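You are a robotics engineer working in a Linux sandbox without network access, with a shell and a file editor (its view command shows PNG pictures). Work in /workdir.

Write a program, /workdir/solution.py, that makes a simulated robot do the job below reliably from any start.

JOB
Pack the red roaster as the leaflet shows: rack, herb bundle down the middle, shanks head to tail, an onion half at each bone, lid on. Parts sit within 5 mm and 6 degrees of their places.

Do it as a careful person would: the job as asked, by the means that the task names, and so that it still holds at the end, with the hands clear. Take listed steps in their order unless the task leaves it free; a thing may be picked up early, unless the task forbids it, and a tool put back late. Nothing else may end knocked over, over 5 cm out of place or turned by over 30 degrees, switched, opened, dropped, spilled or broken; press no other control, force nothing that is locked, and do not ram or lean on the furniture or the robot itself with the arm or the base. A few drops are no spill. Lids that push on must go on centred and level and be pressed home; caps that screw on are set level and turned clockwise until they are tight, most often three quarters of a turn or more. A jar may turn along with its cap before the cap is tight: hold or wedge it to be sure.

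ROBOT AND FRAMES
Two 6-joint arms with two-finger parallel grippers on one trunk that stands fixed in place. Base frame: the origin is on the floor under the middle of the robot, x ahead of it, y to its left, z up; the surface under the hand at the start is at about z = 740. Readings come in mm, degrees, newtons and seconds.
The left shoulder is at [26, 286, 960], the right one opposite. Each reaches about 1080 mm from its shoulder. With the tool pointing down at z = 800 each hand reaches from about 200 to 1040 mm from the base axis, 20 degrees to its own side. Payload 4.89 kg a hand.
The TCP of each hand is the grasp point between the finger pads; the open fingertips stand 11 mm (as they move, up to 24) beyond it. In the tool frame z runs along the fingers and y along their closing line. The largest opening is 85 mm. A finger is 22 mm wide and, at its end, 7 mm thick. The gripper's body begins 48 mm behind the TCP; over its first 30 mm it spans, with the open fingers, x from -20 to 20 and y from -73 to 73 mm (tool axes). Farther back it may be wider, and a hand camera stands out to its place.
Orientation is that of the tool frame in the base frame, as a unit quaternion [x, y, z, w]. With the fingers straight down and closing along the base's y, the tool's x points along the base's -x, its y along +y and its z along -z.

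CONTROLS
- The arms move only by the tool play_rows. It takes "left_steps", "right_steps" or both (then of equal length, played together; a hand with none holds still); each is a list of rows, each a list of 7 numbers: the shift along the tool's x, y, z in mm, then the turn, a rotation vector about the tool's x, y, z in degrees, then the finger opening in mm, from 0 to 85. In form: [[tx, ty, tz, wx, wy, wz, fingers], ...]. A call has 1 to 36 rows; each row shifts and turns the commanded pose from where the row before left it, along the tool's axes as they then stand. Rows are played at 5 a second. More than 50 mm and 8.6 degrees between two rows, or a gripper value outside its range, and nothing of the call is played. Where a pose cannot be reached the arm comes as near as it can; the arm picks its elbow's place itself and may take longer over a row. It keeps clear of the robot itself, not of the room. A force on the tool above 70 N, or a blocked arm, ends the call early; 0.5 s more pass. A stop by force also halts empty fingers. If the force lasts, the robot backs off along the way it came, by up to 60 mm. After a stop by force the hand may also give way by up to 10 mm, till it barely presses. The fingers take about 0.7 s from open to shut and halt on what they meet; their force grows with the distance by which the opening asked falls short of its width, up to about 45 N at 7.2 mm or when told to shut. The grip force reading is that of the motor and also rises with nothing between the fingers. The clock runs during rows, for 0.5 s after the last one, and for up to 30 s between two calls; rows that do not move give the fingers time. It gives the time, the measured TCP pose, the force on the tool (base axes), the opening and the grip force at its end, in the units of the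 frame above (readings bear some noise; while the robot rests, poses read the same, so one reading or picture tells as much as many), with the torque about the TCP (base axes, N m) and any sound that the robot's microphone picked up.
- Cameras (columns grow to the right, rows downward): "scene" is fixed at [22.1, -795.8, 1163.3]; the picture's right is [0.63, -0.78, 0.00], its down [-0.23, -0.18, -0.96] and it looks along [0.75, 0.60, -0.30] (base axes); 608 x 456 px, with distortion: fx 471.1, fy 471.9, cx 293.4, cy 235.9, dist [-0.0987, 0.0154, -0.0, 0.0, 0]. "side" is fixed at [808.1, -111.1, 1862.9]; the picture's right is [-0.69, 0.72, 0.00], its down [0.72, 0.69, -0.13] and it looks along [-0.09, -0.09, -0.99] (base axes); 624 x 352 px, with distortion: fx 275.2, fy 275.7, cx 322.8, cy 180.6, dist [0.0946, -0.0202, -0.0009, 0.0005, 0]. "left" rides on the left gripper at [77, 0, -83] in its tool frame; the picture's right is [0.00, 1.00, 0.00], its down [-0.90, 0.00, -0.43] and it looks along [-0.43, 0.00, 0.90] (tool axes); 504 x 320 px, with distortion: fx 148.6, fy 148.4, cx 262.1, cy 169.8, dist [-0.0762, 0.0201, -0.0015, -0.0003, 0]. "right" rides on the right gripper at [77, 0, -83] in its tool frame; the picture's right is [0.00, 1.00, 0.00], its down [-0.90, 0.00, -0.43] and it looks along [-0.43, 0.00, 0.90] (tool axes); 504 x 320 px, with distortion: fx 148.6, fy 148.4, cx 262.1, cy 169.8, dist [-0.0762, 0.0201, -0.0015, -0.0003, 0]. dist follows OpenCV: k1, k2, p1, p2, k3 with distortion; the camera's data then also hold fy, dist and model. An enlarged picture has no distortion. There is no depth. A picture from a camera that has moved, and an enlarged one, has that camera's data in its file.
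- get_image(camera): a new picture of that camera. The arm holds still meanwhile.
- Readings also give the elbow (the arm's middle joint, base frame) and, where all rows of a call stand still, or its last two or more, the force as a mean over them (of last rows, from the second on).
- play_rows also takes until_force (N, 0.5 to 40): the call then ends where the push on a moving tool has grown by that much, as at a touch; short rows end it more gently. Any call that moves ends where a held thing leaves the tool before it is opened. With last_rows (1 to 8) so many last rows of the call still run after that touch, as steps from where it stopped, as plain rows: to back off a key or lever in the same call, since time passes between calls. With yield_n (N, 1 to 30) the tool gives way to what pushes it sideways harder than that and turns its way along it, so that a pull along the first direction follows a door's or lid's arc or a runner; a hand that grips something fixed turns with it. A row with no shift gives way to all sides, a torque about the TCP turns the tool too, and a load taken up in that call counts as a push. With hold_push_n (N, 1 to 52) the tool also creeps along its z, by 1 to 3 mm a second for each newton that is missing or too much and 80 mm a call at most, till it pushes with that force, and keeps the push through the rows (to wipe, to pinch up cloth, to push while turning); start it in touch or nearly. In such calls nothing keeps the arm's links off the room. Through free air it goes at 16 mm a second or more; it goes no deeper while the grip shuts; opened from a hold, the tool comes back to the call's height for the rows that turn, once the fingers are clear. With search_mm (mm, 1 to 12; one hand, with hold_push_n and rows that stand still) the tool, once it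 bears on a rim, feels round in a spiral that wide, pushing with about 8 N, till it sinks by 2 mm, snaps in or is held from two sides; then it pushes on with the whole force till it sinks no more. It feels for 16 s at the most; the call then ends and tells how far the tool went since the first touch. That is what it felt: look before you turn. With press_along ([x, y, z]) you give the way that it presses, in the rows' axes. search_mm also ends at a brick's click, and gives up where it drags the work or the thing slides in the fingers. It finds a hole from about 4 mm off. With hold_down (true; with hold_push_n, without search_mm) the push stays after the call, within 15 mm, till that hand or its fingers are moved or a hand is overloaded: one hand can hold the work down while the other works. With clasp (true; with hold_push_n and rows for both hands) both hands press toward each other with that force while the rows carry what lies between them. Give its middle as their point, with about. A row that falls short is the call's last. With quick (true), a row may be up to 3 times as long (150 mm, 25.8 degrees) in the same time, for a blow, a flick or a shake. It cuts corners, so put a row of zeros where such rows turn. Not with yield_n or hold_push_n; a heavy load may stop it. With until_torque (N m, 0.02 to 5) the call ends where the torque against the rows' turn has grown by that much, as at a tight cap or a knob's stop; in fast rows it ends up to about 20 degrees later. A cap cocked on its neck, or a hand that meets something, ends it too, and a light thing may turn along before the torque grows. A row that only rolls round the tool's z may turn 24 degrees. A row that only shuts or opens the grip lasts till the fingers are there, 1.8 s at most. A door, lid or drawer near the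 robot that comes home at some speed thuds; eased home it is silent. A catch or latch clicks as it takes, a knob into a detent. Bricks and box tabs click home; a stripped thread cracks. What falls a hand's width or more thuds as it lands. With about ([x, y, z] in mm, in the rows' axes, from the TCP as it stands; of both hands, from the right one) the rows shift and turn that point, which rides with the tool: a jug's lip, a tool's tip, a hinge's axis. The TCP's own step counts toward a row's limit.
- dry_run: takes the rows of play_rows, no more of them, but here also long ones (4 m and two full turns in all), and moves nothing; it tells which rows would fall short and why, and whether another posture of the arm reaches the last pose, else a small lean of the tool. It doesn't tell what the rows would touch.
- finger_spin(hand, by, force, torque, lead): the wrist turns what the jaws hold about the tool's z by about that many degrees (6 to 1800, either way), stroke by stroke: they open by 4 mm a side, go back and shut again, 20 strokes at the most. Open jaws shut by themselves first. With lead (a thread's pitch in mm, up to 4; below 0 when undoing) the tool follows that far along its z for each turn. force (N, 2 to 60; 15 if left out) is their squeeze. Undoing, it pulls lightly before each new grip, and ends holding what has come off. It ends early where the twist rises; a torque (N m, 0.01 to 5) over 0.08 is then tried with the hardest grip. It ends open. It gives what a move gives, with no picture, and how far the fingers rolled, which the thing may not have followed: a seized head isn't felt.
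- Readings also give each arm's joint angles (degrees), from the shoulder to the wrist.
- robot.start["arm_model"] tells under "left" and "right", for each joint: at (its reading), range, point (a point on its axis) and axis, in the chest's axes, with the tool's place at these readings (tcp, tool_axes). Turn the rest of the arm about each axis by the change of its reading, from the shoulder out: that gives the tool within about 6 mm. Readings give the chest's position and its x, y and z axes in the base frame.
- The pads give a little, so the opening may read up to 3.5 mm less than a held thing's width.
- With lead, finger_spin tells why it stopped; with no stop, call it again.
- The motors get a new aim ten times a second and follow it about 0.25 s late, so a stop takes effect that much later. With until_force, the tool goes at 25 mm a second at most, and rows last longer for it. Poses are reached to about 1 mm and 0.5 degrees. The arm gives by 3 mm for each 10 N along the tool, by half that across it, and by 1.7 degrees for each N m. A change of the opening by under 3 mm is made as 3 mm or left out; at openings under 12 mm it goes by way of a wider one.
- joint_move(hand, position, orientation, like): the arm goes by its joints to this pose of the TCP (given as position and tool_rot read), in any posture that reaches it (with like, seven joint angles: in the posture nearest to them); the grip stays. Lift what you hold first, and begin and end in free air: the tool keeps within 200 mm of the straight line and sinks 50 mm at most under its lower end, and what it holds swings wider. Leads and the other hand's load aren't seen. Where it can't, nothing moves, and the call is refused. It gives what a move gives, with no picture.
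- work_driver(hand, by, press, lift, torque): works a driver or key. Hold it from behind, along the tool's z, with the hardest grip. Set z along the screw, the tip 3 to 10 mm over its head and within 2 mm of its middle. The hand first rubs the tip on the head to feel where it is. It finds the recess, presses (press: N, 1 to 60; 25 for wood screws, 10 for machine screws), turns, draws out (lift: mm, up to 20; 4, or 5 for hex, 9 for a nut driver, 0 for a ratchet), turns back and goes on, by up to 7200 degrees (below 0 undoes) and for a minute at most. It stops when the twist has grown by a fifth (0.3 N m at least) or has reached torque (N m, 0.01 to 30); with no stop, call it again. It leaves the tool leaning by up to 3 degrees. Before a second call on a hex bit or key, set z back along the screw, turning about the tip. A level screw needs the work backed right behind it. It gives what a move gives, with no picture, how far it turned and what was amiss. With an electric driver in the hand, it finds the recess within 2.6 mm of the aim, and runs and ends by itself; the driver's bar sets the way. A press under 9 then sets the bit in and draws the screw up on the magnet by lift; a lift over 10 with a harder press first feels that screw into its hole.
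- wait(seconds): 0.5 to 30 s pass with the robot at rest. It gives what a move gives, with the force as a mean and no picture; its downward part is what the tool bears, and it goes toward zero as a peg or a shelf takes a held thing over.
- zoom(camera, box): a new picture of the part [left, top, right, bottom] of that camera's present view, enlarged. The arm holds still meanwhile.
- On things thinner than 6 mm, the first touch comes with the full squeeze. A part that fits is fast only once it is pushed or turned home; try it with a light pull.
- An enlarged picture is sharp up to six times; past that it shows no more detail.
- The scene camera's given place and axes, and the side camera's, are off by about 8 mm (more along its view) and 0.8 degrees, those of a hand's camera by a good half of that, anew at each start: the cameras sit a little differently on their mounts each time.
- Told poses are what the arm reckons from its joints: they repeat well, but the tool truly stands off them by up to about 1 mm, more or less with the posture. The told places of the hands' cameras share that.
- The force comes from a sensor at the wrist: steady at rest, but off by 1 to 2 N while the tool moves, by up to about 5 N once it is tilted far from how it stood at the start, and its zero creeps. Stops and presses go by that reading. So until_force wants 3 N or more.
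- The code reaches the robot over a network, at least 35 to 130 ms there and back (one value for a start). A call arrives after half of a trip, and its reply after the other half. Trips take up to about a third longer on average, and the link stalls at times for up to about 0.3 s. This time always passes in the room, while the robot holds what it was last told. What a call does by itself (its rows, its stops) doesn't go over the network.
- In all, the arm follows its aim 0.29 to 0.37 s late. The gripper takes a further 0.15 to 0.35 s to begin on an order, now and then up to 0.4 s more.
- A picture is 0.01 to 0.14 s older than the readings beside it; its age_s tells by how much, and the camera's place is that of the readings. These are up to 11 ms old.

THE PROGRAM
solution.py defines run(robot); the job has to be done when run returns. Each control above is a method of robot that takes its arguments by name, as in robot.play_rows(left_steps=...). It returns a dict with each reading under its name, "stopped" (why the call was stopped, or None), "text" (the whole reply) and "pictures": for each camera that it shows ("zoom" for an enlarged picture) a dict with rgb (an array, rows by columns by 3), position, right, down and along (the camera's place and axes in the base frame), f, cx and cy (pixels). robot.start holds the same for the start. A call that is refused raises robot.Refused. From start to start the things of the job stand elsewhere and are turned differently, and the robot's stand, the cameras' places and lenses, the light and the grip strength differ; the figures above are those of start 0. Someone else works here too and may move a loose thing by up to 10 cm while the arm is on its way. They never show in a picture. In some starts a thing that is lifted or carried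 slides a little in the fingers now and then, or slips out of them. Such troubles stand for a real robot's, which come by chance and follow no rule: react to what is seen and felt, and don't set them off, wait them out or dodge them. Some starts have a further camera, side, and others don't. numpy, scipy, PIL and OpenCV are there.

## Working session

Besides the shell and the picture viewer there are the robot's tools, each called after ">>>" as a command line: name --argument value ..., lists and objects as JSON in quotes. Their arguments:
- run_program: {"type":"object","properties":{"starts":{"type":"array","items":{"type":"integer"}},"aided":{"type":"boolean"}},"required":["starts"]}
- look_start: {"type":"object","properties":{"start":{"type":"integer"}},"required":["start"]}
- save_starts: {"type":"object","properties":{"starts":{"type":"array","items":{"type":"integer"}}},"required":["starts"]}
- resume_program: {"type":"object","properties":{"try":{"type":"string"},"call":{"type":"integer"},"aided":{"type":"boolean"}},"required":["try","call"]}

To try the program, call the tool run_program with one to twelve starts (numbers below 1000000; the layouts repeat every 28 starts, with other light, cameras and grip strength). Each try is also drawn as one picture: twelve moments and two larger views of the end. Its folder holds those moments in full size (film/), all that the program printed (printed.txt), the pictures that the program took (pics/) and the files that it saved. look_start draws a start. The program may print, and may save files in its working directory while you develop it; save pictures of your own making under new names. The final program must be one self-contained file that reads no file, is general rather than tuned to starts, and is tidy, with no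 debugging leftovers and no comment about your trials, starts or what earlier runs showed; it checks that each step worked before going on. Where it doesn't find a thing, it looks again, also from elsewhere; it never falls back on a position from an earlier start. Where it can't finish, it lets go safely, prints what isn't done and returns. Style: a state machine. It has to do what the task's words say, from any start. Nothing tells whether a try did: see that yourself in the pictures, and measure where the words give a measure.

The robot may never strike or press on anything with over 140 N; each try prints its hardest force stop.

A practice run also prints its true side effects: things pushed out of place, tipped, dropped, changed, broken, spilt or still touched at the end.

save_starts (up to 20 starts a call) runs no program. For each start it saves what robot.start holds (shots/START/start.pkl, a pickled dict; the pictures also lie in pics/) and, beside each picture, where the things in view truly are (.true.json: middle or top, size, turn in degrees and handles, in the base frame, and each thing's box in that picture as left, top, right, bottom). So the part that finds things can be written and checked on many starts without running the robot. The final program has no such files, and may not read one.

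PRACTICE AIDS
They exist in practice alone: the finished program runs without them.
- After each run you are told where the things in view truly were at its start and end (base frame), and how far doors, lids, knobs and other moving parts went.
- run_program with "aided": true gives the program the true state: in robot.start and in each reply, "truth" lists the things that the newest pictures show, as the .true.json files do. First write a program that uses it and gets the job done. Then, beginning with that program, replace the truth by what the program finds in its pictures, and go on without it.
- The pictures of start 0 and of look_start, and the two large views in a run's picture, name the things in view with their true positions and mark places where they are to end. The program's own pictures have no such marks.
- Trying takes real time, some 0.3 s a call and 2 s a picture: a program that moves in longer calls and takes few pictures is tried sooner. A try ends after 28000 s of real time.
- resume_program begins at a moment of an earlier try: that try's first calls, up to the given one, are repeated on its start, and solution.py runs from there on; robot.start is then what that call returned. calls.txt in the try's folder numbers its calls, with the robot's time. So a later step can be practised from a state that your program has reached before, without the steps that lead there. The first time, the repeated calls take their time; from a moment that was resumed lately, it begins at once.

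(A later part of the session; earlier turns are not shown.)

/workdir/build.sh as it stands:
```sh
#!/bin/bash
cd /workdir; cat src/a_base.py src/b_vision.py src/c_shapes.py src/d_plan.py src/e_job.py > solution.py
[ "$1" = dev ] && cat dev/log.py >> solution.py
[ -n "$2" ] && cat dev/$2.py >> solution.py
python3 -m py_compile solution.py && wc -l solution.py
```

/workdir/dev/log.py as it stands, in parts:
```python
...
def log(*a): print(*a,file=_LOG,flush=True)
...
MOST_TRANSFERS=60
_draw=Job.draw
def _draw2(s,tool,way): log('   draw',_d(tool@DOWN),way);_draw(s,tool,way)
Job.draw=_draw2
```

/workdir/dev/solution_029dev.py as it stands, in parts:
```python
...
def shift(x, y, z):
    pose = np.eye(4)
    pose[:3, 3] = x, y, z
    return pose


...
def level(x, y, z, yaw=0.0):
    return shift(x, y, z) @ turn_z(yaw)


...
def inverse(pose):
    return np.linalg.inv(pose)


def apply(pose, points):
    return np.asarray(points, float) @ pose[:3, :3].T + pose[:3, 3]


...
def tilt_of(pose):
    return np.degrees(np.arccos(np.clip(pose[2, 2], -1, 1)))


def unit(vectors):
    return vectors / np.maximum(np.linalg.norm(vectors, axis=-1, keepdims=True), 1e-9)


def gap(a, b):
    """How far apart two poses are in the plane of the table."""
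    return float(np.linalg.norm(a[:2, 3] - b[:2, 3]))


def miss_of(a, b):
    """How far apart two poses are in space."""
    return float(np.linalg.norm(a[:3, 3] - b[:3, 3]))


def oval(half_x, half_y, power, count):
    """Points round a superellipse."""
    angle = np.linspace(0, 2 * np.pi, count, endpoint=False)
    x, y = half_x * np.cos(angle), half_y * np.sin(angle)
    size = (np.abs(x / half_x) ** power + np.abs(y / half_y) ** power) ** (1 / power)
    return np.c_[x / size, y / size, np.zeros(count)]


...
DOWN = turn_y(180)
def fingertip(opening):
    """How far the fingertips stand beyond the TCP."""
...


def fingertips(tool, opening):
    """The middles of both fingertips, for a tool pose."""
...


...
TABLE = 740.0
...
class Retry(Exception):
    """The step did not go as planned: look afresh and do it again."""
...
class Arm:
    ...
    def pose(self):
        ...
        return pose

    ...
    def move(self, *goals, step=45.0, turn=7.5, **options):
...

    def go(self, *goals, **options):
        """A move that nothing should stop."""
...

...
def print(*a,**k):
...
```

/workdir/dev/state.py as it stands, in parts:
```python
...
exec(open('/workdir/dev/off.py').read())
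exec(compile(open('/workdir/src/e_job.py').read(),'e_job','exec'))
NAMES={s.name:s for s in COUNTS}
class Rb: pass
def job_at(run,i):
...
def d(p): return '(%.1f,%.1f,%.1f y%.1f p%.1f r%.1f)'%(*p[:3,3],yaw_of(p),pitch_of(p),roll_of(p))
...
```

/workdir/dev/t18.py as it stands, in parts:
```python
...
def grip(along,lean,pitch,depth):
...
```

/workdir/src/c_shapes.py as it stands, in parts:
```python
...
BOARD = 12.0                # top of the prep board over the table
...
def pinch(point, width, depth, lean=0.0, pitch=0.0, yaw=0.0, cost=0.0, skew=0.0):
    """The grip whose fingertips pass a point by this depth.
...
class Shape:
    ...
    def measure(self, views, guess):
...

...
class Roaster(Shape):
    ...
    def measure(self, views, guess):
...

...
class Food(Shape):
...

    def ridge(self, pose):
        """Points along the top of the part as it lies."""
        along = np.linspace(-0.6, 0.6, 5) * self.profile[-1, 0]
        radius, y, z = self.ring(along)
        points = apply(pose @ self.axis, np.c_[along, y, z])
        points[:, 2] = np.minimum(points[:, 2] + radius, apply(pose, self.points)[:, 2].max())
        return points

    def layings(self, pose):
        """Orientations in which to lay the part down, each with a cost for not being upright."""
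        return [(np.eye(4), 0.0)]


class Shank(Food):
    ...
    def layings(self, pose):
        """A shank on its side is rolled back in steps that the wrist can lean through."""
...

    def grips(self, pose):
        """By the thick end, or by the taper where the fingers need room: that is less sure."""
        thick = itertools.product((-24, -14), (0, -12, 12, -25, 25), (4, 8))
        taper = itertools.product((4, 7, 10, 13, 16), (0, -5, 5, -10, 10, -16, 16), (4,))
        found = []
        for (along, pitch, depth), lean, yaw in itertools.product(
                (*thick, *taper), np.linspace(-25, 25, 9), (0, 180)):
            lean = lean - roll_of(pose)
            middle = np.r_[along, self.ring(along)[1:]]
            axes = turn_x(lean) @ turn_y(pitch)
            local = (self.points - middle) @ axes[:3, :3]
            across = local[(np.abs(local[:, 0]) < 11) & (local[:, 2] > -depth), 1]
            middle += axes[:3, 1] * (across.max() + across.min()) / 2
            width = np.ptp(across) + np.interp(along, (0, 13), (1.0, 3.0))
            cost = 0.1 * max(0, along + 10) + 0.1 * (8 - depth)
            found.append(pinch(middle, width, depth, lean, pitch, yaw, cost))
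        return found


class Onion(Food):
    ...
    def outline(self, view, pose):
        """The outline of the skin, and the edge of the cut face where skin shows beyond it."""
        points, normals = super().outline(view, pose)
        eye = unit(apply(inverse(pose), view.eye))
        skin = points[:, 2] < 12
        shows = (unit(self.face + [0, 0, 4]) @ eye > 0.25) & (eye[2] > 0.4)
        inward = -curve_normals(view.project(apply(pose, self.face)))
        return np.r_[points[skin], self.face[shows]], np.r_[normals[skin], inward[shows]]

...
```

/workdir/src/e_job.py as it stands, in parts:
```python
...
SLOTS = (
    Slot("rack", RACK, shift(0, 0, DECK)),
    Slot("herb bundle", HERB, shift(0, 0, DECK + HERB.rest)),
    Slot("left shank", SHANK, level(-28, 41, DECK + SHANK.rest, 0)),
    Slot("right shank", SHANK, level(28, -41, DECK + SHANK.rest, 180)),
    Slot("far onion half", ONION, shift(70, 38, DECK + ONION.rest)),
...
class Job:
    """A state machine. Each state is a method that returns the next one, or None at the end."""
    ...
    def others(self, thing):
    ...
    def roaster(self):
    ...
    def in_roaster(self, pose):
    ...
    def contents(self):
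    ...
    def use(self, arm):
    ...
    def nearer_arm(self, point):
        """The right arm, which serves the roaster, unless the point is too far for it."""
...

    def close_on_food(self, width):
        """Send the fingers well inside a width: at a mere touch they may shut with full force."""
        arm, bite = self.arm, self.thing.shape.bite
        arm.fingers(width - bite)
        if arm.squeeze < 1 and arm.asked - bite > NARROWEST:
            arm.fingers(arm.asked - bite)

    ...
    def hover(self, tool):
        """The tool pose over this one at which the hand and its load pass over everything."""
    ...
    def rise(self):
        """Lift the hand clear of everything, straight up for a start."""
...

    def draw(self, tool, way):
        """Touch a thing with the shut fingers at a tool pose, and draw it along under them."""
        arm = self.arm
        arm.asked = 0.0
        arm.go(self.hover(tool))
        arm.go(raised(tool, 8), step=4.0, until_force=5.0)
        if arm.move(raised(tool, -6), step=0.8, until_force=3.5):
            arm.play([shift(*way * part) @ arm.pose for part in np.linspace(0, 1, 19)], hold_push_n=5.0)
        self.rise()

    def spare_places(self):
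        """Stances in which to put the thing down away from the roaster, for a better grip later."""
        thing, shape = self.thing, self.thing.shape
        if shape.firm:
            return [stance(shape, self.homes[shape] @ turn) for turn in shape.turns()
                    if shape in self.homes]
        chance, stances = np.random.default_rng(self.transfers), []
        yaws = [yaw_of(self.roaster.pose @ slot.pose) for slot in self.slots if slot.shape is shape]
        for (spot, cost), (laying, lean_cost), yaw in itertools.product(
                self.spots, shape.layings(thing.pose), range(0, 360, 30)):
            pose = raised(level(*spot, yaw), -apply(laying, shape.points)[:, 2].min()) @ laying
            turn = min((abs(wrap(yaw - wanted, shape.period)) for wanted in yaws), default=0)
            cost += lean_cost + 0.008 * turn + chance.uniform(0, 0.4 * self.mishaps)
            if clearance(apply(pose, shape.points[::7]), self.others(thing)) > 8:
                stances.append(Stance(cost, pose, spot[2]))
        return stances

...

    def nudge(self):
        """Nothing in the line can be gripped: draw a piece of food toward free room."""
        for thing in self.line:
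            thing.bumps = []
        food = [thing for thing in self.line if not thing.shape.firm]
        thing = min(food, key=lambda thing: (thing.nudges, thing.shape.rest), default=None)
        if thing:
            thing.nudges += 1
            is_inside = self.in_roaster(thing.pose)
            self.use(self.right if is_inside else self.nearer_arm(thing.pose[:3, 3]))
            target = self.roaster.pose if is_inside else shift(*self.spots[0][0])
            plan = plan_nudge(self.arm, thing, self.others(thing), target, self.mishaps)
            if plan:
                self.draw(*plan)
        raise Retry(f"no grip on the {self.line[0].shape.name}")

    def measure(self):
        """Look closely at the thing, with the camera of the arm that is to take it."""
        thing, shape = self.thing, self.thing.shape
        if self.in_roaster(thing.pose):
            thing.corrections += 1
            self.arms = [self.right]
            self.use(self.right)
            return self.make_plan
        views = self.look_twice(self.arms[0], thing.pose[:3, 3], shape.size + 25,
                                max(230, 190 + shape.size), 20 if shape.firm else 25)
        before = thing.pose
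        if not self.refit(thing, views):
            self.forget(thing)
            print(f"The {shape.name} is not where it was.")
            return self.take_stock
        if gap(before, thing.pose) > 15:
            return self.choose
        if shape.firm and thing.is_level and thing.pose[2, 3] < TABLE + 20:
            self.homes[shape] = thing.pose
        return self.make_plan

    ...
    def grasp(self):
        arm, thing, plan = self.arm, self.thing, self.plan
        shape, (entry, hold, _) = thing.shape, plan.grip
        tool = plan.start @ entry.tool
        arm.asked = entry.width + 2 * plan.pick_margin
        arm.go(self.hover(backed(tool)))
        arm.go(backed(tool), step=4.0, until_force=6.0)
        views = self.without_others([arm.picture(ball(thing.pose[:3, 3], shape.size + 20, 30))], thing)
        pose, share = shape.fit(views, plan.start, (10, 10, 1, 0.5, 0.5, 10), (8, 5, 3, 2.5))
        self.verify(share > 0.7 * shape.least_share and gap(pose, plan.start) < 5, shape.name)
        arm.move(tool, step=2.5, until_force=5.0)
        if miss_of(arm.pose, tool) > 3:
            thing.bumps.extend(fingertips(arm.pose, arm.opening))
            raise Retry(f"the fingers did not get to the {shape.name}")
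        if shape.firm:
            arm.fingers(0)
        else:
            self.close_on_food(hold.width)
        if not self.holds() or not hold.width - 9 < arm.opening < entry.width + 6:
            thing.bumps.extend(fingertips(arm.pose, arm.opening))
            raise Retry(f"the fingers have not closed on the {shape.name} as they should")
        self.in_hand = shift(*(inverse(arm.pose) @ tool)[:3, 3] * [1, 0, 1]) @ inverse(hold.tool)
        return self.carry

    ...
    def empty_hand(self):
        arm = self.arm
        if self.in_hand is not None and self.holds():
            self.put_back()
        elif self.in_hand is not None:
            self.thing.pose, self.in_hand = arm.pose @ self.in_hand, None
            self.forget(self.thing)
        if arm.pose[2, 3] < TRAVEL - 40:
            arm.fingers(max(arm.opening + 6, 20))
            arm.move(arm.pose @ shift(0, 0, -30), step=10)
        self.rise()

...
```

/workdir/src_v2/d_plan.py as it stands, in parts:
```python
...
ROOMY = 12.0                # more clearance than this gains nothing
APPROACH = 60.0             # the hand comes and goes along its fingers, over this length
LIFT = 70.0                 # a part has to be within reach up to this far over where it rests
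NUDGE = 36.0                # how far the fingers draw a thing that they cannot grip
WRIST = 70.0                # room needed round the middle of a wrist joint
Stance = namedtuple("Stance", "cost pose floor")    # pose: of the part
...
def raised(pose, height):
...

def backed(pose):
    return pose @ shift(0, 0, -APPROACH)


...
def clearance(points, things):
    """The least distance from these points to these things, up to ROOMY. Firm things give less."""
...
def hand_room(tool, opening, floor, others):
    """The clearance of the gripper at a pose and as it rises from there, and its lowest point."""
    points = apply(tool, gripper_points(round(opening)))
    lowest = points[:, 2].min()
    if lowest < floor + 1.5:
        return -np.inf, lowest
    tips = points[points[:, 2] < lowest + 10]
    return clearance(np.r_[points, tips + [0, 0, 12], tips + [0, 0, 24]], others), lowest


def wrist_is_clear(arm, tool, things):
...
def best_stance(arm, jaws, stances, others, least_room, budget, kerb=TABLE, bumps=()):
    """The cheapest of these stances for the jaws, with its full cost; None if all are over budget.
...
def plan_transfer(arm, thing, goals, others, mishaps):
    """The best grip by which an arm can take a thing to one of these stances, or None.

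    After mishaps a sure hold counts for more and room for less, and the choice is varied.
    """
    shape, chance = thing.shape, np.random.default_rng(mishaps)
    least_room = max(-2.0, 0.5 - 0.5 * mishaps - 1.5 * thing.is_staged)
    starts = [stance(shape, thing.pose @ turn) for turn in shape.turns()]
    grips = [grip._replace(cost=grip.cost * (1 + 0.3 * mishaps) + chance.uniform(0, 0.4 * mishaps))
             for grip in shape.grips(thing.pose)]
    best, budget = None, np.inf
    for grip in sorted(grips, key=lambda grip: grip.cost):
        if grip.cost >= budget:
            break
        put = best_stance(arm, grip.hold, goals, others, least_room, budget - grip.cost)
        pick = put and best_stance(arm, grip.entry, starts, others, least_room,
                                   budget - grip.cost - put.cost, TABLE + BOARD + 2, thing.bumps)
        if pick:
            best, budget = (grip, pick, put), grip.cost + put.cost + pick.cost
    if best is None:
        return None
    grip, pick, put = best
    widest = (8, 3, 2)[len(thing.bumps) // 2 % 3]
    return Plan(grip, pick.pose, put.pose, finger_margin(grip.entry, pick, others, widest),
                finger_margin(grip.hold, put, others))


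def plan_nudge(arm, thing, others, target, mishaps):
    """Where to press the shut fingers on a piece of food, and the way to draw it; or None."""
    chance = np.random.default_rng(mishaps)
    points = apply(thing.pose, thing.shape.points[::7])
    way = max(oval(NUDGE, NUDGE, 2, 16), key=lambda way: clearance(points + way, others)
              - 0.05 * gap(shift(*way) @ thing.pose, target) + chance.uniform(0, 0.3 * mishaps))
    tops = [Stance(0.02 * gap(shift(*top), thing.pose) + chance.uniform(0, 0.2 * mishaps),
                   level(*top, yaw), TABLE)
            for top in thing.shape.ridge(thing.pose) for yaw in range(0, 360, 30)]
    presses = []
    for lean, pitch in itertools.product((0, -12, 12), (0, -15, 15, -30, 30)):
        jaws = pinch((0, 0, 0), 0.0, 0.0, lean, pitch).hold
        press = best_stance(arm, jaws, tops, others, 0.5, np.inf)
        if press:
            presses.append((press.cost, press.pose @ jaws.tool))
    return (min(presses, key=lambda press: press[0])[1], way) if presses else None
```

```bash
cd /workdir && cp -r src src_v3 && python3 - <<'E'
import re
def sub(f,a,b):
    s=open(f).read();assert s.count(a)==1,(f,a,s.count(a));open(f,'w').write(s.replace(a,b))
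sub('src/c_shapes.py',"skin = points[:, 2] < 12\n","skin = (points[:, 2] < 12) | (eye[2] < 0.1)\n")
sub('src/c_shapes.py','''        thick = itertools.product((-24, -14), (0, -12, 12, -25, 25), (4, 8))
        taper = itertools.product((4, 7, 10, 13, 16), (0, -5, 5, -10, 10, -16, 16), (4,))
        found = []
        for (along, pitch, depth), lean, yaw in itertools.product(
                (*thick, *taper), np.linspace(-25, 25, 9), (0, 180)):
''','''        thick = itertools.product((-24, -14), (0, -12, 12, -25, 25), (8, 4, 0))
        taper = itertools.product((4, 7, 10, 13, 16), (0, -5, 5, -10, 10, -16, 16), (4, 0))
        found = []
        for (along, pitch, depth), lean, yaw in itertools.product(
                (*thick, *taper), np.linspace(-37.5, 37.5, 13), (0, 180)):
''')
sub('src/c_shapes.py',"cost = 0.1 * max(0, along + 10) + 0.1 * (8 - depth)","cost = 0.1 * max(0, along + 10) + {8: 0.0, 4: 0.4, 0: 3.0}[depth]")
sub('src/d_plan.py','''def backed(pose):
    return pose @ shift(0, 0, -APPROACH)
''','''def backed(tool, length=APPROACH):
    """A tool pose drawn back from the part: as steeply up as the plane of the jaws allows."""
    return shift(*length * unit([0, 0, 1] - tool[2, 1] * tool[:3, 1])) @ tool
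''')
sub('src/d_plan.py',"APPROACH = 60.0             # the hand comes and goes along its fingers, over this length","APPROACH = 60.0             # the hand comes and goes slowly over this length")
sub('src/d_plan.py','''        put = best_stance(arm, grip.hold, goals, others, least_room, budget - grip.cost)
        pick = put and best_stance(arm, grip.entry, starts, others, least_room,
                                   budget - grip.cost - put.cost, TABLE + BOARD + 2, thing.bumps)
        if pick:
''','''        pick = best_stance(arm, grip.entry, starts, others, least_room, budget - grip.cost,
                           TABLE + BOARD + 2, thing.bumps)
        put = pick and best_stance(arm, grip.hold, goals, others, least_room,
                                   budget - grip.cost - pick.cost)
        if put:
''')
sub('src/d_plan.py','''    tips = points[points[:, 2] < lowest + 10]
    return clearance(np.r_[points, tips + [0, 0, 12], tips + [0, 0, 24]], others), lowest
''','''    tips = points[points[:, 2] < lowest + 10]
    back = points[::3] + (backed(tool) - tool)[:3, 3]
    return clearance(np.r_[points, tips + [0, 0, 12], tips + [0, 0, 24], back], others), lowest
''')
sub('src/e_job.py','''        arm.go(backed(tool), step=4.0, until_force=6.0)
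''','''        self.feel_for(backed(tool), step=4.0, until_force=6.0)
''')
sub('src/e_job.py','''        arm.move(tool, step=2.5, until_force=5.0)
        if miss_of(arm.pose, tool) > 3:
            thing.bumps.extend(fingertips(arm.pose, arm.opening))
            raise Retry(f"the fingers did not get to the {shape.name}")
''','''        self.feel_for(tool, step=2.5, until_force=5.0)
''')
sub('src/e_job.py','''    def close_on_food(self, width):''','''    def feel_for(self, tool, **options):
        """Bring the open fingers to a tool pose. If they meet something, note where."""
        arm = self.arm
        arm.move(tool, **options)
        if miss_of(arm.pose, tool) > 3:
            self.thing.bumps.extend(fingertips(arm.pose, arm.opening))
            raise Retry(f"the fingers did not get to the {self.thing.shape.name}")

    def close_on_food(self, width):''')
sub('src/e_job.py',"arm.move(arm.pose @ shift(0, 0, -30), step=10)","arm.move(backed(arm.pose, 30), step=10)")
E
cat > dev/t43.py <<'E'
exec(open('/workdir/dev/state.py').read())
for run,i in (('030_start140',59),('030_start140',112),('030_start151',96),('030_start10',165),('030_start88',101)):
    j,D=job_at(run,i);j.spots+=[((x,150,TABLE+12),3) for x in (760,850)]
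    print(run,i)
    for th in j.contents():
        if th.shape.firm: continue
        j.thing=th;j.slots=[SLOTS[1]];j.arms=[j.right];j.transfers=3;oth=j.others(th)
        print('  ',th.shape.name,d(inverse(j.roaster.pose)@th.pose))
        for mis in (1,3,5):
            j.mishaps=mis;t0=time.time()
            p=plan_transfer(j.right,th,j.spare_places(),oth,mis)
            print('      ',mis,'%.1fs'%(time.time()-t0),p and (d(p.grip.hold.tool@DOWN),'tilt %.0f'%tilt_of(p.start@p.grip.entry.tool@DOWN),'cost %.1f'%p.grip.cost,'room %.1f'%hand_room(p.start@p.grip.entry.tool,p.grip.entry.width+4,0,oth)[0],p.pick_margin))
E
python3 dev/t43.py
```

```text
030_start140 59
   herb bundle (-7.6,24.5,22.2 y22.5 p-0.0 r-0.0)
       1 0.9s None
       3 0.9s None
       5 0.9s None
   shank (-26.9,43.0,39.2 y3.8 p-0.0 r-0.0)
       1 1.6s ('(18.0,-3.7,19.6 y1.1 p4.9 r12.5)', 'tilt 13', 'cost 7.6', 'room 0.0', 4)
       3 2.0s ('(5.9,-2.9,19.3 y1.1 p4.9 r12.5)', 'tilt 13', 'cost 8.9', 'room -0.2', 2)
       5 1.9s ('(5.9,-2.9,19.3 y1.1 p4.9 r12.5)', 'tilt 13', 'cost 11.6', 'room -0.2', 2)
030_start140 112
   shank (35.7,-56.9,53.1 y-162.7 p13.7 r-52.7)
       1 2.5s ('(-27.5,-15.6,-1.3 y168.0 p-0.0 r-90.2)', 'tilt 37', 'cost 0.6', 'room 0.8', 2)
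       3 2.2s ('(-27.5,-15.6,-1.3 y168.0 p-0.0 r-90.2)', 'tilt 37', 'cost 1.4', 'room 0.8', 2)
       5 2.5s ('(-27.5,-15.6,-1.3 y168.0 p-0.0 r-90.2)', 'tilt 37', 'cost 1.0', 'room 0.8', 2)
030_start151 96
   herb bundle (6.6,-21.9,22.2 y-160.4 p-0.0 r0.0)
       1 0.6s None
       3 0.6s None
       5 0.6s None
   shank (27.8,-41.1,39.2 y-178.5 p-0.0 r0.0)
       1 1.7s ('(4.0,-0.6,19.7 y-0.0 p-0.0 r6.2)', 'tilt 6', 'cost 5.8', 'room 0.3', 2)
       3 1.9s ('(4.0,-0.6,19.7 y-0.0 p-0.0 r6.2)', 'tilt 6', 'cost 9.1', 'room 0.3', 2)
       5 1.9s ('(4.0,-0.6,19.7 y-0.0 p-0.0 r6.2)', 'tilt 6', 'cost 11.4', 'room 0.3', 2)
030_start10 165
   shank (31.0,-55.8,32.3 y-168.2 p9.6 r179.2)
       1 1.9s ('(-24.0,13.8,-19.7 y180.0 p0.0 r141.7)', 'tilt 39', 'cost 4.3', 'room 0.9', 2)
       3 2.2s ('(-24.0,13.8,-19.7 y180.0 p0.0 r141.7)', 'tilt 39', 'cost 5.9', 'room 0.9', 2)
       5 1.9s ('(-28.3,13.4,-19.4 y-172.5 p-9.4 r141.0)', 'tilt 37', 'cost 7.6', 'room 0.6', 2)
030_start88 101
   onion half (44.7,50.2,29.8 y60.8 p62.9 r-163.6)
       1 1.3s None
       3 1.4s None
       5 1.5s None
```

```bash
cd /workdir && python3 - <<'E'
def sub(f,a,b):
    s=open(f).read();assert s.count(a)==1,(f,a,s.count(a));open(f,'w').write(s.replace(a,b))
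s=open('src/d_plan.py').read()
i=s.index('def plan_nudge')
s=s[:i]+'''def shoulders(points, heading):
    """Stances of the shut fingertips from which to push these points: the lower, the better.

    Where there is no room behind the part, the fingers press on its top and draw it.
    """
    frame = level(*points.mean(0), heading)
    local = apply(inverse(frame), points)
    for across in np.linspace(-0.3, 0.3, 5) * np.ptp(local[:, 1]):
        strip = local[np.abs(local[:, 1] - across) < 9]
        top = strip[:, 2].max()
        for depth, yaw in itertools.product((0, 4, 8, 12), range(0, 360, 45)):
            ahead = strip[strip[:, 2] > top - depth - 0.5, 0]
            back = ahead.min() - 10 if depth else ahead.mean()
            yield Stance(0.4 * (12 - depth) + 0.04 * abs(across),
                         frame @ level(back, across, top - depth, yaw), TABLE + 4)


def plan_nudge(arm, thing, others, target, mishaps):
    """A tool pose from which to push a piece of food toward free room, and the way; or None."""
    chance = np.random.default_rng(mishaps)
    points = apply(thing.pose, thing.shape.points[::3])
    firm = [other for other in others if other.shape.firm]
    ways = [(0.05 * gap(shift(*way) @ thing.pose, target) + chance.uniform(0, 0.3 * mishaps)
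             - 0.5 * clearance(points + way, others), way) for way in oval(NUDGE, NUDGE, 2, 16)]
    best, budget = None, np.inf
    for cost, way in sorted(ways, key=lambda pair: pair[0])[:4]:
        stances = [start._replace(cost=cost + start.cost + chance.uniform(0, 0.2 * mishaps))
                   for start in shoulders(points, np.degrees(np.arctan2(way[1], way[0])))]
        for lean, pitch in itertools.product((0, -15, 15, -30, 30), repeat=2):
            jaws = pinch((0, 0, 0), 0.0, 0.0, lean, pitch).hold
            start = best_stance(arm, jaws, stances, others, 0.5, budget)
            if start and hand_room(shift(*way) @ start.pose @ jaws.tool, 0, TABLE, firm)[0] > 0:
                best, budget = (start.pose @ jaws.tool, way), start.cost
    return best
'''
open('src/d_plan.py','w').write(s)
sub('src/d_plan.py',"# how far the fingers draw a thing","# how far the fingers push a thing")
s=open('src/c_shapes.py').read()
i=s.index('    def ridge(self');k=s.index('    def layings(self, pose):\n        """Orient')
open('src/c_shapes.py','w').write(s[:i]+s[k:])
s=open('src/e_job.py').read()
i=s.index('    def draw(self');k=s.index('    def spare_places')
s=s[:i]+'''    def push(self, tool, way):
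        """Lower the shut fingers to a tool pose, or until they touch, and push along a way."""
        arm = self.arm
        arm.asked = 0.0
        arm.go(self.hover(backed(tool)))
        arm.go(backed(tool), backed(tool, 10), step=4.0, until_force=5.0)
        arm.move(raised(tool, -4), step=0.8, until_force=3.5)
        arm.move(shift(*way) @ arm.pose, step=1.5, until_force=10.0)
        arm.move(shift(*-0.1 * way) @ arm.pose, backed(arm.pose, 30), step=10)
        self.rise()

'''+s[k:]
i=s.index('    def nudge(self');k=s.index('    def measure(self):')
s=s[:i]+'''    def nudge(self):
        """Nothing in the line can be gripped: push a piece of food toward free room."""
        for thing in self.line:
            thing.bumps = []
        food = [thing for thing in self.line if not thing.shape.firm]
        for thing in sorted(food, key=lambda thing: (thing.nudges, thing.shape.rest)):
            is_inside = self.in_roaster(thing.pose)
            self.use(self.right if is_inside else self.nearer_arm(thing.pose[:3, 3]))
            target = self.roaster.pose if is_inside else shift(*self.spots[0][0])
            plan = plan_nudge(self.arm, thing, self.others(thing), target, self.mishaps)
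            if plan:
                thing.nudges += 1
                self.push(*plan)
                break
        raise Retry(f"no grip on the {self.line[0].shape.name}")

'''+s[k:]
open('src/e_job.py','w').write(s)
s=open('dev/log.py').read()
s=s.replace('_draw=Job.draw','_draw=Job.push').replace('Job.draw=_draw2','Job.push=_draw2')
open('dev/log.py','w').write(s)
E
cat > dev/t44.py <<'E'
exec(open('/workdir/dev/state.py').read())
for run,i in (('030_start140',59),('030_start140',112),('030_start151',96),('030_start10',165),('030_start88',101)):
    j,D=job_at(run,i);R=inverse(j.roaster.pose)
    print(run,i)
    for th in j.contents():
        if th.shape.firm: continue
        oth=j.others(th)
        print('  ',th.shape.name,d(R@th.pose),'top %.1f'%(apply(th.pose,th.shape.points)[:,2].max()-TABLE))
        for mis in (1,3,5):
            t0=time.time()
            p=plan_nudge(j.right,th,oth,j.roaster.pose,mis)
            print('      ',mis,'%.1fs'%(time.time()-t0),p and (d(R@p[0]@shift(0,0,fingertip(0))@DOWN),'tilt %.0f'%tilt_of(p[0]@DOWN),R[:3,:3]@p[1],'room %.1f'%hand_room(p[0],4,0,oth)[0]))
E
python3 dev/t44.py
```

```text
030_start140 59
   herb bundle (-7.6,24.5,22.2 y22.5 p-0.0 r-0.0) top 31.0
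       1 11.6s None
       3 12.8s None
       5 11.3s None
   shank (-26.9,43.0,39.2 y3.8 p-0.0 r-0.0) top 62.7
       1 0.8s ('(-91.4,29.4,50.7 y-23.9 p-0.0 r-0.0)', 'tilt 0', array([33.59, 12.95,  0.  ]), 'room 9.3')
       3 0.8s ('(-91.4,29.4,50.7 y-23.9 p-0.0 r-0.0)', 'tilt 0', array([33.59, 12.95,  0.  ]), 'room 9.3')
       5 1.0s ('(-88.0,21.1,50.6 y-68.9 p-0.0 r0.0)', 'tilt 0', array([33.59, 12.95,  0.  ]), 'room 6.2')
030_start140 112
   shank (35.7,-56.9,53.1 y-162.7 p13.7 r-52.7) top 83.4
       1 2.5s ('(66.5,-51.9,83.3 y-23.8 p-0.0 r-0.0)', 'tilt 0', array([-32.94,  14.53,  -0.  ]), 'room 11.7')
       3 2.0s ('(66.5,-51.9,83.3 y21.2 p-0.0 r-0.0)', 'tilt 0', array([-32.94,  14.53,  -0.  ]), 'room 12.0')
       5 2.3s ('(66.5,-51.9,83.3 y-23.8 p-0.0 r-0.0)', 'tilt 0', array([-32.94,  14.53,  -0.  ]), 'room 11.7')
030_start151 96
   herb bundle (6.6,-21.9,22.2 y-160.4 p-0.0 r0.0) top 31.0
       1 8.9s None
       3 9.8s None
       5 9.6s None
   shank (27.8,-41.1,39.2 y-178.5 p-0.0 r0.0) top 62.7
       1 2.1s ('(90.8,-26.0,50.7 y-155.7 p-0.0 r0.0)', 'tilt 0', array([-32.8 , -14.83,   0.  ]), 'room 7.1')
       3 2.0s ('(90.8,-26.0,50.7 y114.3 p0.0 r-15.0)', 'tilt 15', array([-32.8 , -14.83,   0.  ]), 'room 10.3')
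       5 2.8s ('(90.8,-26.0,50.7 y69.3 p0.0 r0.0)', 'tilt 0', array([-32.8 , -14.83,   0.  ]), 'room 7.1')
030_start10 165
   shank (31.0,-55.8,32.3 y-168.2 p9.6 r179.2) top 65.7
       1 3.0s ('(68.0,-55.0,65.6 y-67.7 p0.0 r-0.0)', 'tilt 0', array([-33.21,  13.9 ,   0.01]), 'room 10.4')
       3 3.1s ('(68.0,-55.0,65.6 y-67.7 p0.0 r-0.0)', 'tilt 0', array([-33.21,  13.9 ,   0.01]), 'room 10.4')
       5 2.8s ('(70.5,-42.0,65.6 y22.3 p0.0 r0.0)', 'tilt 0', array([-33.21,  13.9 ,   0.01]), 'room 12.0')
030_start88 101
   onion half (44.7,50.2,29.8 y60.8 p62.9 r-163.6) top 54.6
       1 1.3s ('(60.2,56.5,42.4 y67.6 p-15.0 r0.0)', 'tilt 15', array([-33.24, -13.83,   0.  ]), 'room 8.5')
       3 1.3s ('(60.2,56.5,42.4 y-22.4 p0.0 r15.0)', 'tilt 15', array([-33.24, -13.83,   0.  ]), 'room 7.1')
       5 1.2s ('(60.9,54.8,41.0 y67.6 p-15.0 r0.0)', 'tilt 15', array([-13.72, -33.28,   0.  ]), 'room 10.0')
```

```bash
cd /workdir && (python3 dev/t41.py 2>&1 | tail -15 &) ; python3 dev/t39.py 2>&1 | tail -25; sleep 5; ./build.sh dev drop
```

```text
measure shank 40 ok 40 level 40 rms 1.44 max 3.47 mean [ 0.36  0.3  -0.02] share 0.91 min 0.76
measure onion half 26 ok 26 level 26 rms 0.96 max 1.74 mean [ 0.13 -0.03  0.01] share 0.81 min 0.71
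measure herb bundle 15 ok 15 level 15 rms 1.33 max 2.42 mean [ 0.2  -0.09 -0.  ] share 0.88 min 0.79
inspect shank 36 ok 36 level 36 rms 1.50 max 2.54 mean [ 0.1  -0.64  0.2 ] share 0.80 min 0.70
inspect onion half 9 ok 9 level 9 rms 0.97 max 1.73 mean [ 0.04 -0.17  0.2 ] share 0.84 min 0.68
inspect herb bundle 40 ok 40 level 40 rms 1.16 max 1.91 mean [0.26 0.1  0.2 ] share 0.93 min 0.67
025_start10 76 7 onion half True False [ 1.8 -2.7  8.7] tilt 180/138 low 2/-0 share 0.58
025_start10 89 7 onion half True False [ 3.1 -0.7 10.3] tilt 180/146 low 4/-0 share 0.51
025_start10 104 7 onion half True False [ 2.8 -1.7  9.4] tilt 180/141 low 3/-0 share 0.55
025_start105 177 7 onion half True False [-3.6  1.3  7.8] tilt 180/138 low 2/-0 share 0.59
025_start105 180 7 onion half True False [-3.2  1.8  8.4] tilt 180/141 low 2/-0 share 0.55
025_start105 191 7 onion half True False [-0.   3.7  7.1] tilt 180/161 low 3/-0 share 0.59
030_start10 76 7 onion half True False [ 1.4  4.3 -4. ] tilt 77/122 low -0/-3 share 0.62
030_start10 80 6 onion half True False [ 1.   0.6 -2.3] tilt 84/117 low 0/-4 share 0.53
030_start10 103 7 onion half False False [-4.8  3.8  4.6] tilt 94/99 low 5/-5 share 0.44
030_start10 115 6 onion half True False [4.6 5.  2.2] tilt 95/64 low -1/-5 share 0.68
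030_start10 158 7 shank True False [ 1.8  0.3 -3.7] tilt 59/168 low -1/-21 share 0.53
030_start10 162 6 shank True False [ 1.8  0.6 -4.2] tilt 59/170 low -1/-21 share 0.52
030_start140 46 5 herb bundle True False [-1.7  1.5 10.9] tilt 0/16 low 1/-0 share 0.76
030_start140 111 5 shank True False [1.8 2.  6.8] tilt 62/157 low -1/-19 share 0.49
030_start146 142 5 herb bundle False True [  7.  -24.7   0.2] tilt 120/0 low 0/-5 share 0.00
030_start151 55 6 herb bundle True False [-1.7  9.1 29.9] tilt 60/8 low 25/-5 share 0.74
030_start151 55 7 shank True False [-0.8 -5.4 16.4] tilt 81/87 low 7/-23 share 0.68
030_start151 113 6 shank False True [29.1 11.5  0.2] tilt 0/0 low -0/-0 share 0.00
122 bad 18 true low [-27.2 -21.2  -5.2  -0.2  -0.2  -0.2  50.8]
2006 solution.py
```

>>> run_program --starts '[88,10,140,151,105]' --aided true

```text
start 88: the program ran to its end; ended at 756 s after 355 calls; force stops 0; side effects: none; picture: runs/031_start88/film.png
truly, at the start (base frame, mm): red roaster middle [883.0, -262.0, 784.0], turned -90.0 degrees; roasting rack middle [833.0, -65.0, 771.0], turned -94.0 degrees; seared lamb shank middle [791.0, 152.0, 778.0], turned 0.0 degrees; red onion half middle [913.0, 151.0, 766.0], turned -90.0 degrees; seared lamb shank middle [790.0, 74.0, 778.0], turned 0.0 degrees; red onion half middle [912.0, 73.0, 766.0], turned -90.0 degrees; herb bundle middle [1049.0, 70.0, 761.0], turned -72.0 degrees; red roaster lid middle [886.0, -478.0, 770.0], turned -85.0 degrees; white prep board middle [882.0, 112.0, 746.0], turned -90.0 degrees
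truly, at the end (base frame, mm): red roaster middle [883.0, -262.0, 784.0], turned -90.0 degrees; roasting rack middle [882.0, -262.0, 775.0], turned -90.0 degrees; seared lamb shank middle [910.0, -304.0, 779.0], turned -179.0 degrees; red onion half middle [952.0, -224.0, 767.0], turned 45.0 degrees; seared lamb shank middle [855.0, -219.0, 779.0], turned 1.0 degrees; red onion half middle [812.0, -299.0, 767.0], turned -59.0 degrees; herb bundle middle [881.0, -262.0, 762.0], turned 89.0 degrees; red roaster lid middle [883.0, -261.0, 850.0], turned -90.0 degrees
The roaster is packed.

start 10: the program ran to its end; ended at 1199 s after 562 calls; force stops 0; side effects: none; picture: runs/031_start10/film.png
truly, at the start (base frame, mm): red roaster middle [779.0, -176.0, 784.0], turned -90.0 degrees; roasting rack middle [805.0, 15.0, 771.0], turned -93.0 degrees; seared lamb shank middle [717.0, 237.0, 778.0], turned 166.0 degrees; red onion half middle [845.0, 254.0, 766.0], turned -70.0 degrees; seared lamb shank middle [762.0, 152.0, 778.0], turned -1.0 degrees; red onion half middle [908.0, 157.0, 766.0], turned 146.0 degrees; herb bundle middle [924.0, 267.0, 761.0], turned 38.0 degrees; red roaster lid middle [800.0, -388.0, 770.0], turned -85.0 degrees
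truly, at the end (base frame, mm): red roaster middle [779.0, -176.0, 784.0], turned -90.0 degrees; roasting rack middle [777.0, -177.0, 775.0], turned -91.0 degrees; seared lamb shank middle [807.0, -219.0, 779.0], turned -179.0 degrees; red onion half middle [849.0, -139.0, 767.0], turned -54.0 degrees; seared lamb shank middle [751.0, -134.0, 779.0], turned 0.0 degrees; red onion half middle [710.0, -215.0, 767.0], turned 158.0 degrees; herb bundle middle [779.0, -177.0, 762.0], turned 89.0 degrees; red roaster lid middle [779.0, -177.0, 850.0], turned -90.0 degrees
The roaster is packed.

start 140: the program ran to its end; ended at 877 s after 412 calls; force stops 0; side effects: none; picture: runs/031_start140/film.png
truly, at the start (base frame, mm): red roaster middle [753.0, -324.0, 784.0], turned -88.0 degrees; roasting rack middle [750.0, -125.0, 771.0], turned -95.0 degrees; seared lamb shank middle [724.0, 101.0, 778.0], turned -1.0 degrees; red onion half middle [834.0, 146.0, 763.0], turned 82.0 degrees; seared lamb shank middle [723.0, 23.0, 778.0], turned -1.0 degrees; red onion half middle [839.0, 13.0, 766.0], turned 86.0 degrees; herb bundle middle [970.0, 123.0, 761.0], turned 180.0 degrees; red roaster lid middle [753.0, -538.0, 770.0], turned -89.0 degrees; white prep board middle [815.0, 61.0, 746.0], turned -91.0 degrees
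truly, at the end (base frame, mm): red roaster middle [752.0, -324.0, 784.0], turned -88.0 degrees; roasting rack middle [752.0, -323.0, 775.0], turned 91.0 degrees; seared lamb shank middle [780.0, -366.0, 779.0], turned -177.0 degrees; red onion half middle [683.0, -363.0, 767.0], turned 89.0 degrees; seared lamb shank middle [723.0, -281.0, 779.0], turned 2.0 degrees; red onion half middle [821.0, -284.0, 767.0], turned 120.0 degrees; herb bundle middle [751.0, -323.0, 762.0], turned -89.0 degrees; red roaster lid middle [752.0, -325.0, 850.0], turned -88.0 degrees
The roaster is packed.

start 151: the program ran to its end; ended at 1210 s after 568 calls; force stops 0; side effects: braise shank was dropped, not set down; picture: runs/031_start151/film.png
truly, at the start (base frame, mm): red roaster middle [838.0, -180.0, 784.0], turned -91.0 degrees; roasting rack middle [816.0, 18.0, 771.0], turned -87.0 degrees; seared lamb shank middle [691.0, 276.0, 778.0], turned 122.0 degrees; red onion half middle [901.0, 242.0, 766.0], turned 102.0 degrees; seared lamb shank middle [729.0, 155.0, 778.0], turned 1.0 degrees; red onion half middle [851.0, 158.0, 766.0], turned -89.0 degrees; herb bundle middle [982.0, 132.0, 761.0], turned 96.0 degrees; red roaster lid middle [824.0, -392.0, 770.0], turned -89.0 degrees; white prep board middle [820.0, 197.0, 746.0], turned -89.0 degrees
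truly, at the end (base frame, mm): red roaster middle [838.0, -180.0, 784.0], turned -91.0 degrees; roasting rack middle [838.0, -180.0, 775.0], turned -91.0 degrees; seared lamb shank middle [812.0, -137.0, 779.0], turned -1.0 degrees; red onion half middle [767.0, -217.0, 767.0], turned 105.0 degrees; seared lamb shank middle [865.0, -223.0, 779.0], turned 178.0 degrees; red onion half middle [911.0, -145.0, 767.0], turned -83.0 degrees; herb bundle middle [838.0, -181.0, 762.0], turned 88.0 degrees; red roaster lid middle [838.0, -181.0, 850.0], turned -92.0 degrees
The roaster is packed.

start 105: the program ran to its end; ended at 1594 s after 733 calls; force stops 0; side effects: none; picture: runs/031_start105/film.png
truly, at the start (base frame, mm): red roaster middle [761.0, -120.0, 784.0], turned -91.0 degrees; roasting rack middle [760.0, 68.0, 771.0], turned -88.0 degrees; seared lamb shank middle [563.0, 362.0, 761.0], turned -134.0 degrees; red onion half middle [783.0, 327.0, 766.0], turned 32.0 degrees; seared lamb shank middle [642.0, 220.0, 778.0], turned -2.0 degrees; red onion half middle [764.0, 216.0, 766.0], turned -92.0 degrees; herb bundle middle [929.0, 231.0, 749.0], turned -169.0 degrees; red roaster lid middle [707.0, -380.0, 770.0], turned 102.0 degrees; white prep board middle [735.0, 256.0, 746.0], turned -92.0 degrees
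truly, at the end (base frame, mm): red roaster middle [761.0, -120.0, 784.0], turned -91.0 degrees; roasting rack middle [764.0, -120.0, 775.0], turned -91.0 degrees; seared lamb shank middle [787.0, -161.0, 779.0], turned 179.0 degrees; red onion half middle [831.0, -84.0, 767.0], turned -159.0 degrees; seared lamb shank middle [733.0, -77.0, 779.0], turned 1.0 degrees; red onion half middle [690.0, -157.0, 767.0], turned -125.0 degrees; herb bundle middle [762.0, -119.0, 762.0], turned 89.0 degrees; red roaster lid middle [761.0, -119.0, 850.0], turned 89.0 degrees
The onion half is not where it was.
The roaster is packed.
```

```bash
cd /workdir; python3 dev/sum.py runs/031_* | sed 's/scan(\])//g' | grep -E "^==|<|END" | cut -c1-260
```

```text
== runs/031_start10
c37 p17 rack m[ 1.0,-1.3,-0.0 y-0.4 t0] x-79.0 room 12.0/3.2 R g0.93 f29.2 c0.87 <SLIP forced at [ 0.  -0.  90.5]> <the held thing left the tool> scan('rack ERR(1.2,-1.0,-0.8 y-0.1 t0)']) =1
c148 p47 shank m[ 1.3,0.4,0.0 y-0.5 t0] x7.0 room 12.0/1.3 R g0.89 f22.0 c0.77 <SLIP forced at [ -0.   0. 100.]> <the held thing left the tool> scan('shank ERR(0.3,-0.7,-1.6 y-1.4 t81)']) !shank~[0.3,-0.1,-0.5 y-1.3 t81] =2
c274 p80 shank m[ 1.1,-0.6,0.0 y-0.3 t0] x7.0 room 12.0/1.3 R g0.93 f26.4 <SLIP forced at [  8.7  47.5 113.5]> <the held thing left the tool>   !shank~[2.9,-7.5,-3.4 y-13.6 t0] =1
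c301 p89 shank x8.9 room 0.1/12.0 R g0.65 <the fingers did not get to the shank> scan('shank ERR(3.2,-2.1,-12.1 y7.2 t2)']) =1
c316 p94 shank x-0.9 room 0.7/12.0 R g0.45 <the shank has moved> =1
c495 p139 onion m[ 0.7,0.2,0.0 y0.0 t0] x-0.2 room 12.0/1.3 R g0.83 f27.5 c0.88 <SLIP forced at [ -0.   -0.  111.3]> <SOUND ['heard: thud']> <the held thing left the tool> scan('onion half ERR(0.3,-1.5,-0.4 y0.0 t0)']) =5
c540 p153 lid m[ 0.6,-1.0,0.0 y-0.7 t0] x-0.0 room 12.0/12.0 R g1.00 f28.9 h0.2 =7 <The roaster is packed.>
END t=1199 real 1642 setbacks 6 transfers 25 pics 159
== runs/031_start105
c45 p21 rack m[ 0.2,0.8,-0.0 y0.1 t0] x-79.0 room 12.0/3.2 R g0.93 f33.1 <SLIP forced at [ -0.1  26.8 100.3]> <the held thing left the tool> scan('shank ERR(1.3,1.5,-0.1 y0.0 t103)']) scan('rack ERR(-0.2,0.2,-0.0 y0.2 t0)']) =0
c90 p34 herb m[ 2.0,-0.2,0.0 y-0.6 t60] x-0.0 room 12.0/12.0 L g0.94 <the fingers did not get to the herb bundle> =1
c280 p83 onion m[ -0.2,1.4,0.0 y0.0 t0] x-2.1 room 12.0/0.5 R g1.00 f19.6 <SLIP forced at [ -0.   83.8 125.5]> <the held thing left the tool> scan('onion half ERR(3.8,2.0,-5.2 y0.0 t74)']) !onion~[13.3,4.4,12.2 y0.0 t74] =5
c302 p90 shank x11.6 room 1.9/12.0 R g0.86 f19.1 c0.99 h0.2 !onionLOST[12.1,4.2,14.2 y0.0 t94] <the onion half is not where it was in the roaster> scan('onion half ERR(2.6,-0.5,3.4 y0.0 t94)']) !onion~[0.3,1.9,-2.2 y0.0 t94] =4
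c385 p110 onion <no grip on the onion half> !onion~[-0.7,-0.1,-4.0 y0.0 t94] =1
c395 p112 onion <no grip on the onion half> !onion~[0.2,2.0,-1.9 y0.0 t94] =1
c405 p114 onion x-16.9 room -0.3/12.0 R g0.87 <the fingers did not get to the onion half> !onion~[2.2,0.3,0.9 y0.0 t94] =1
c453 p125 herb m[ 0.3,1.5,0.0 y-0.5 t60] x-3.4 room 12.0/12.0 R g0.93 f13.3 c0.88 <SLIP forced at [  0.   0. 113.]> <SOUND ['heard: thud']> <the held thing left the tool> scan('herb bundle ERR(0.3,1.2,-1.3 y-0.2 t179)']) =1
c522 p146 shank m[ -0.7,2.1,0.0 y0.2 t0] x-24.0 room 12.0/-0.5 R g0.96 f17.6 c0.87 <SLIP forced at [-0.   0.  82.5]> <the held thing left the tool> scan('shank ERR(0.0,0.8,-0.2 y0.2 t44)']) !shank~[-0.7,1.3,3.4 y-0.8 t44] =3
c549 p155 shank x-14.0 room 1.0/12.0 R g0.49 <the shank has moved> !shank~[-0.2,1.2,0.5 y-0.4 t44] =3
c559 p158 shank x-14.0 room -0.9/12.0 R g0.58 <the shank has moved> !shank~[0.2,0.7,0.4 y-0.5 t44] =3
c632 p176 onion m[ 0.4,1.0,0.0 y0.0 t0] x-0.2 room 12.0/0.4 R g0.82 f19.4 <SLIP forced at [-35.3  74.6 124.3]> <SOUND ['heard: thud']> <the held thing left the tool> scan('onion half ERR(0.8,1.4,0.1 y0.0 t0)']) =4
c676 p190 onion m[LOST ~ -9.8,206.8,24.4 y0.0 t0] <The onion half is not where it was.> scan('onion half ERR(-0.5,1.7,0.0 y0.0 t0)']) =5
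c711 p203 lid m[ 0.2,0.8,0.0 y-0.3 t0] x-0.0 room 12.0/12.0 R g0.91 f33.1 h0.1 =7 <The roaster is packed.>
END t=1594 real 2199 setbacks 12 transfers 35 pics 209
== runs/031_start140
c37 p17 rack m[ -1.2,0.3,0.0 y-0.6 t0] x-79.0 room 12.0/3.2 R g0.95 f27.7 c0.89 <SLIP forced at [-0.  -0.  46.7]> <the held thing left the tool> scan('rack ERR(-0.7,-0.3,0.1 y0.1 t0)']) =0
c100 p33 herb m[ -0.2,0.1,0.0 y-0.3 t0] x-0.0 room 12.0/12.0 R g0.94 f12.7 <SLIP forced at [-10.1  28.2 128. ]> <SOUND ['heard: thud']> <the held thing left the tool> scan('herb bundle ERR(-0.7,0.9,-1.5 y0.1 t0)']) =1
c232 p70 onion m[ -1.1,0.2,0.0 y0.0 t0] x-2.1 room 12.0/0.7 R g0.92 f27.5 <SLIP forced at [ -0.1  29.8 125.5]> <the held thing left the tool> scan('onion half ERR(-2.3,-0.6,4.1 y0.0 t180)']) !onion~[1.0,2.8,8.6 y0.0 t180] =5
c290 p85 onion m[ -0.9,0.3,0.0 y0.0 t0] x-2.1 room 12.0/0.2 R g0.91 f26.4 c0.70 <SLIP forced at [ 0.  -0.2 64.4]> <the onion half has left the hand> scan('onion half ERR(-1.2,0.4,0.4 y0.0 t0)']) =5
c318 p94 onion x-0.5 room 0.6/2.2 R g0.98 f27.3 c0.72 h9.8 <the onion half met something over its place> h9.4 =5
c343 p99 onion x-2.3 room -0.0/0.8 R g0.94 <the fingers did not get to the onion half> =5
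c354 p102 onion x-1.1 room 0.2/2.4 R g0.99 f26.0 <SLIP after 1.2s moved [-0.3  0.1 46.5] carry> <the held thing left the tool> scan('onion half ERR(-0.3,0.0,0.0 y0.0 t0)']) =5
c390 p112 lid m[ -0.8,0.9,0.0 y-0.0 t0] x-0.0 room 12.0/12.0 R g0.98 f27.9 h0.0 =7 <The roaster is packed.>
END t=877 real 1185 setbacks 7 transfers 18 pics 118
== runs/031_start151
c78 p27 herb m[ -0.8,-0.9,0.0 y-0.4 t0] x-0.0 room 12.0/12.0 R g0.94 f12.6 c0.77 <SLIP forced at [-0.   0.  99.5]> <SOUND ['heard: thud']> <the held thing left the tool> scan('herb bundle ERR(0.1,-0.4,-0.4 y0.1 t60)']) =1
c166 p52 shank m[ -0.4,1.1,0.0 y0.4 t0] x7.0 room 12.0/1.2 R g0.92 f19.6 <SLIP forced at [ -0.    0.  115.6]> <the held thing left the tool> scan('shank ERR(-0.7,-1.1,-1.3 y-0.9 t94)']) !shank~[-1.2,-0.7,-0.1 y-0.7 t94] =2
c288 p83 shank m[ -1.0,-0.9,0.0 y-0.3 t0] x4.0 room 12.0/1.0 R g0.99 f17.3 <SLIP forced at [ -0.   -0.  115.8]> <SOUND ['heard: thud']> <the held thing left the tool> scan('shank ERR(-0.6,-1.9,3.6 y-3.5 t65)']) !shank~[-0.5,-0.2,-1.4 y-1.5 t65] =2
c475 p129 onion m[ -0.8,-0.3,0.0 y0.0 t0] x-2.1 room 12.0/0.7 R g0.79 f20.2 c0.88 <SLIP forced at [-0.  0. 70.]> <the held thing left the tool> scan('onion half ERR(-0.4,-0.5,0.4 y0.0 t0)']) =5
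c546 p149 lid m[ -0.5,-0.6,0.0 y-0.3 t0] x-0.0 room 12.0/12.0 R g1.00 f33.6 h0.1 =7 <The roaster is packed.>
END t=1210 real 1641 setbacks 4 transfers 25 pics 155
== runs/031_start88
c78 p27 herb m[ 0.1,-0.2,-0.0 y-0.9 t1] x-0.0 room 12.0/12.0 R g0.94 f14.9 c0.87 <SLIP forced at [  0.    0.  113.9]> <SOUND ['heard: thud']> <the held thing left the tool> scan('herb bundle ERR(-0.4,0.6,-1.5 y0.2 t118)']) =1
c188 p59 onion m[ 0.0,0.3,0.0 y0.0 t0] x-2.1 room 12.0/1.0 R g1.00 f35.2 <SLIP forced at [  0.    0.  125.2]> <SOUND ['heard: thud']> <the held thing left the tool> scan('onion half ERR(-0.7,0.8,0.1 y0.0 t0)']) =4
c248 p75 onion m[ 0.6,0.8,0.0 y0.0 t0] x-0.5 room 12.0/1.8 R g0.81 f35.7 <SLIP forced at [-52.9  59.2 122.4]> <the held thing left the tool> scan('onion half ERR(0.6,-0.4,0.7 y0.0 t180)']) =5
c333 p99 lid m[ -0.4,0.3,0.0 y0.0 t0] x-0.0 room 12.0/12.0 R g0.99 f36.9 h-0.3 =7 <The roaster is packed.>
END t=756 real 1005 setbacks 3 transfers 16 pics 105
```

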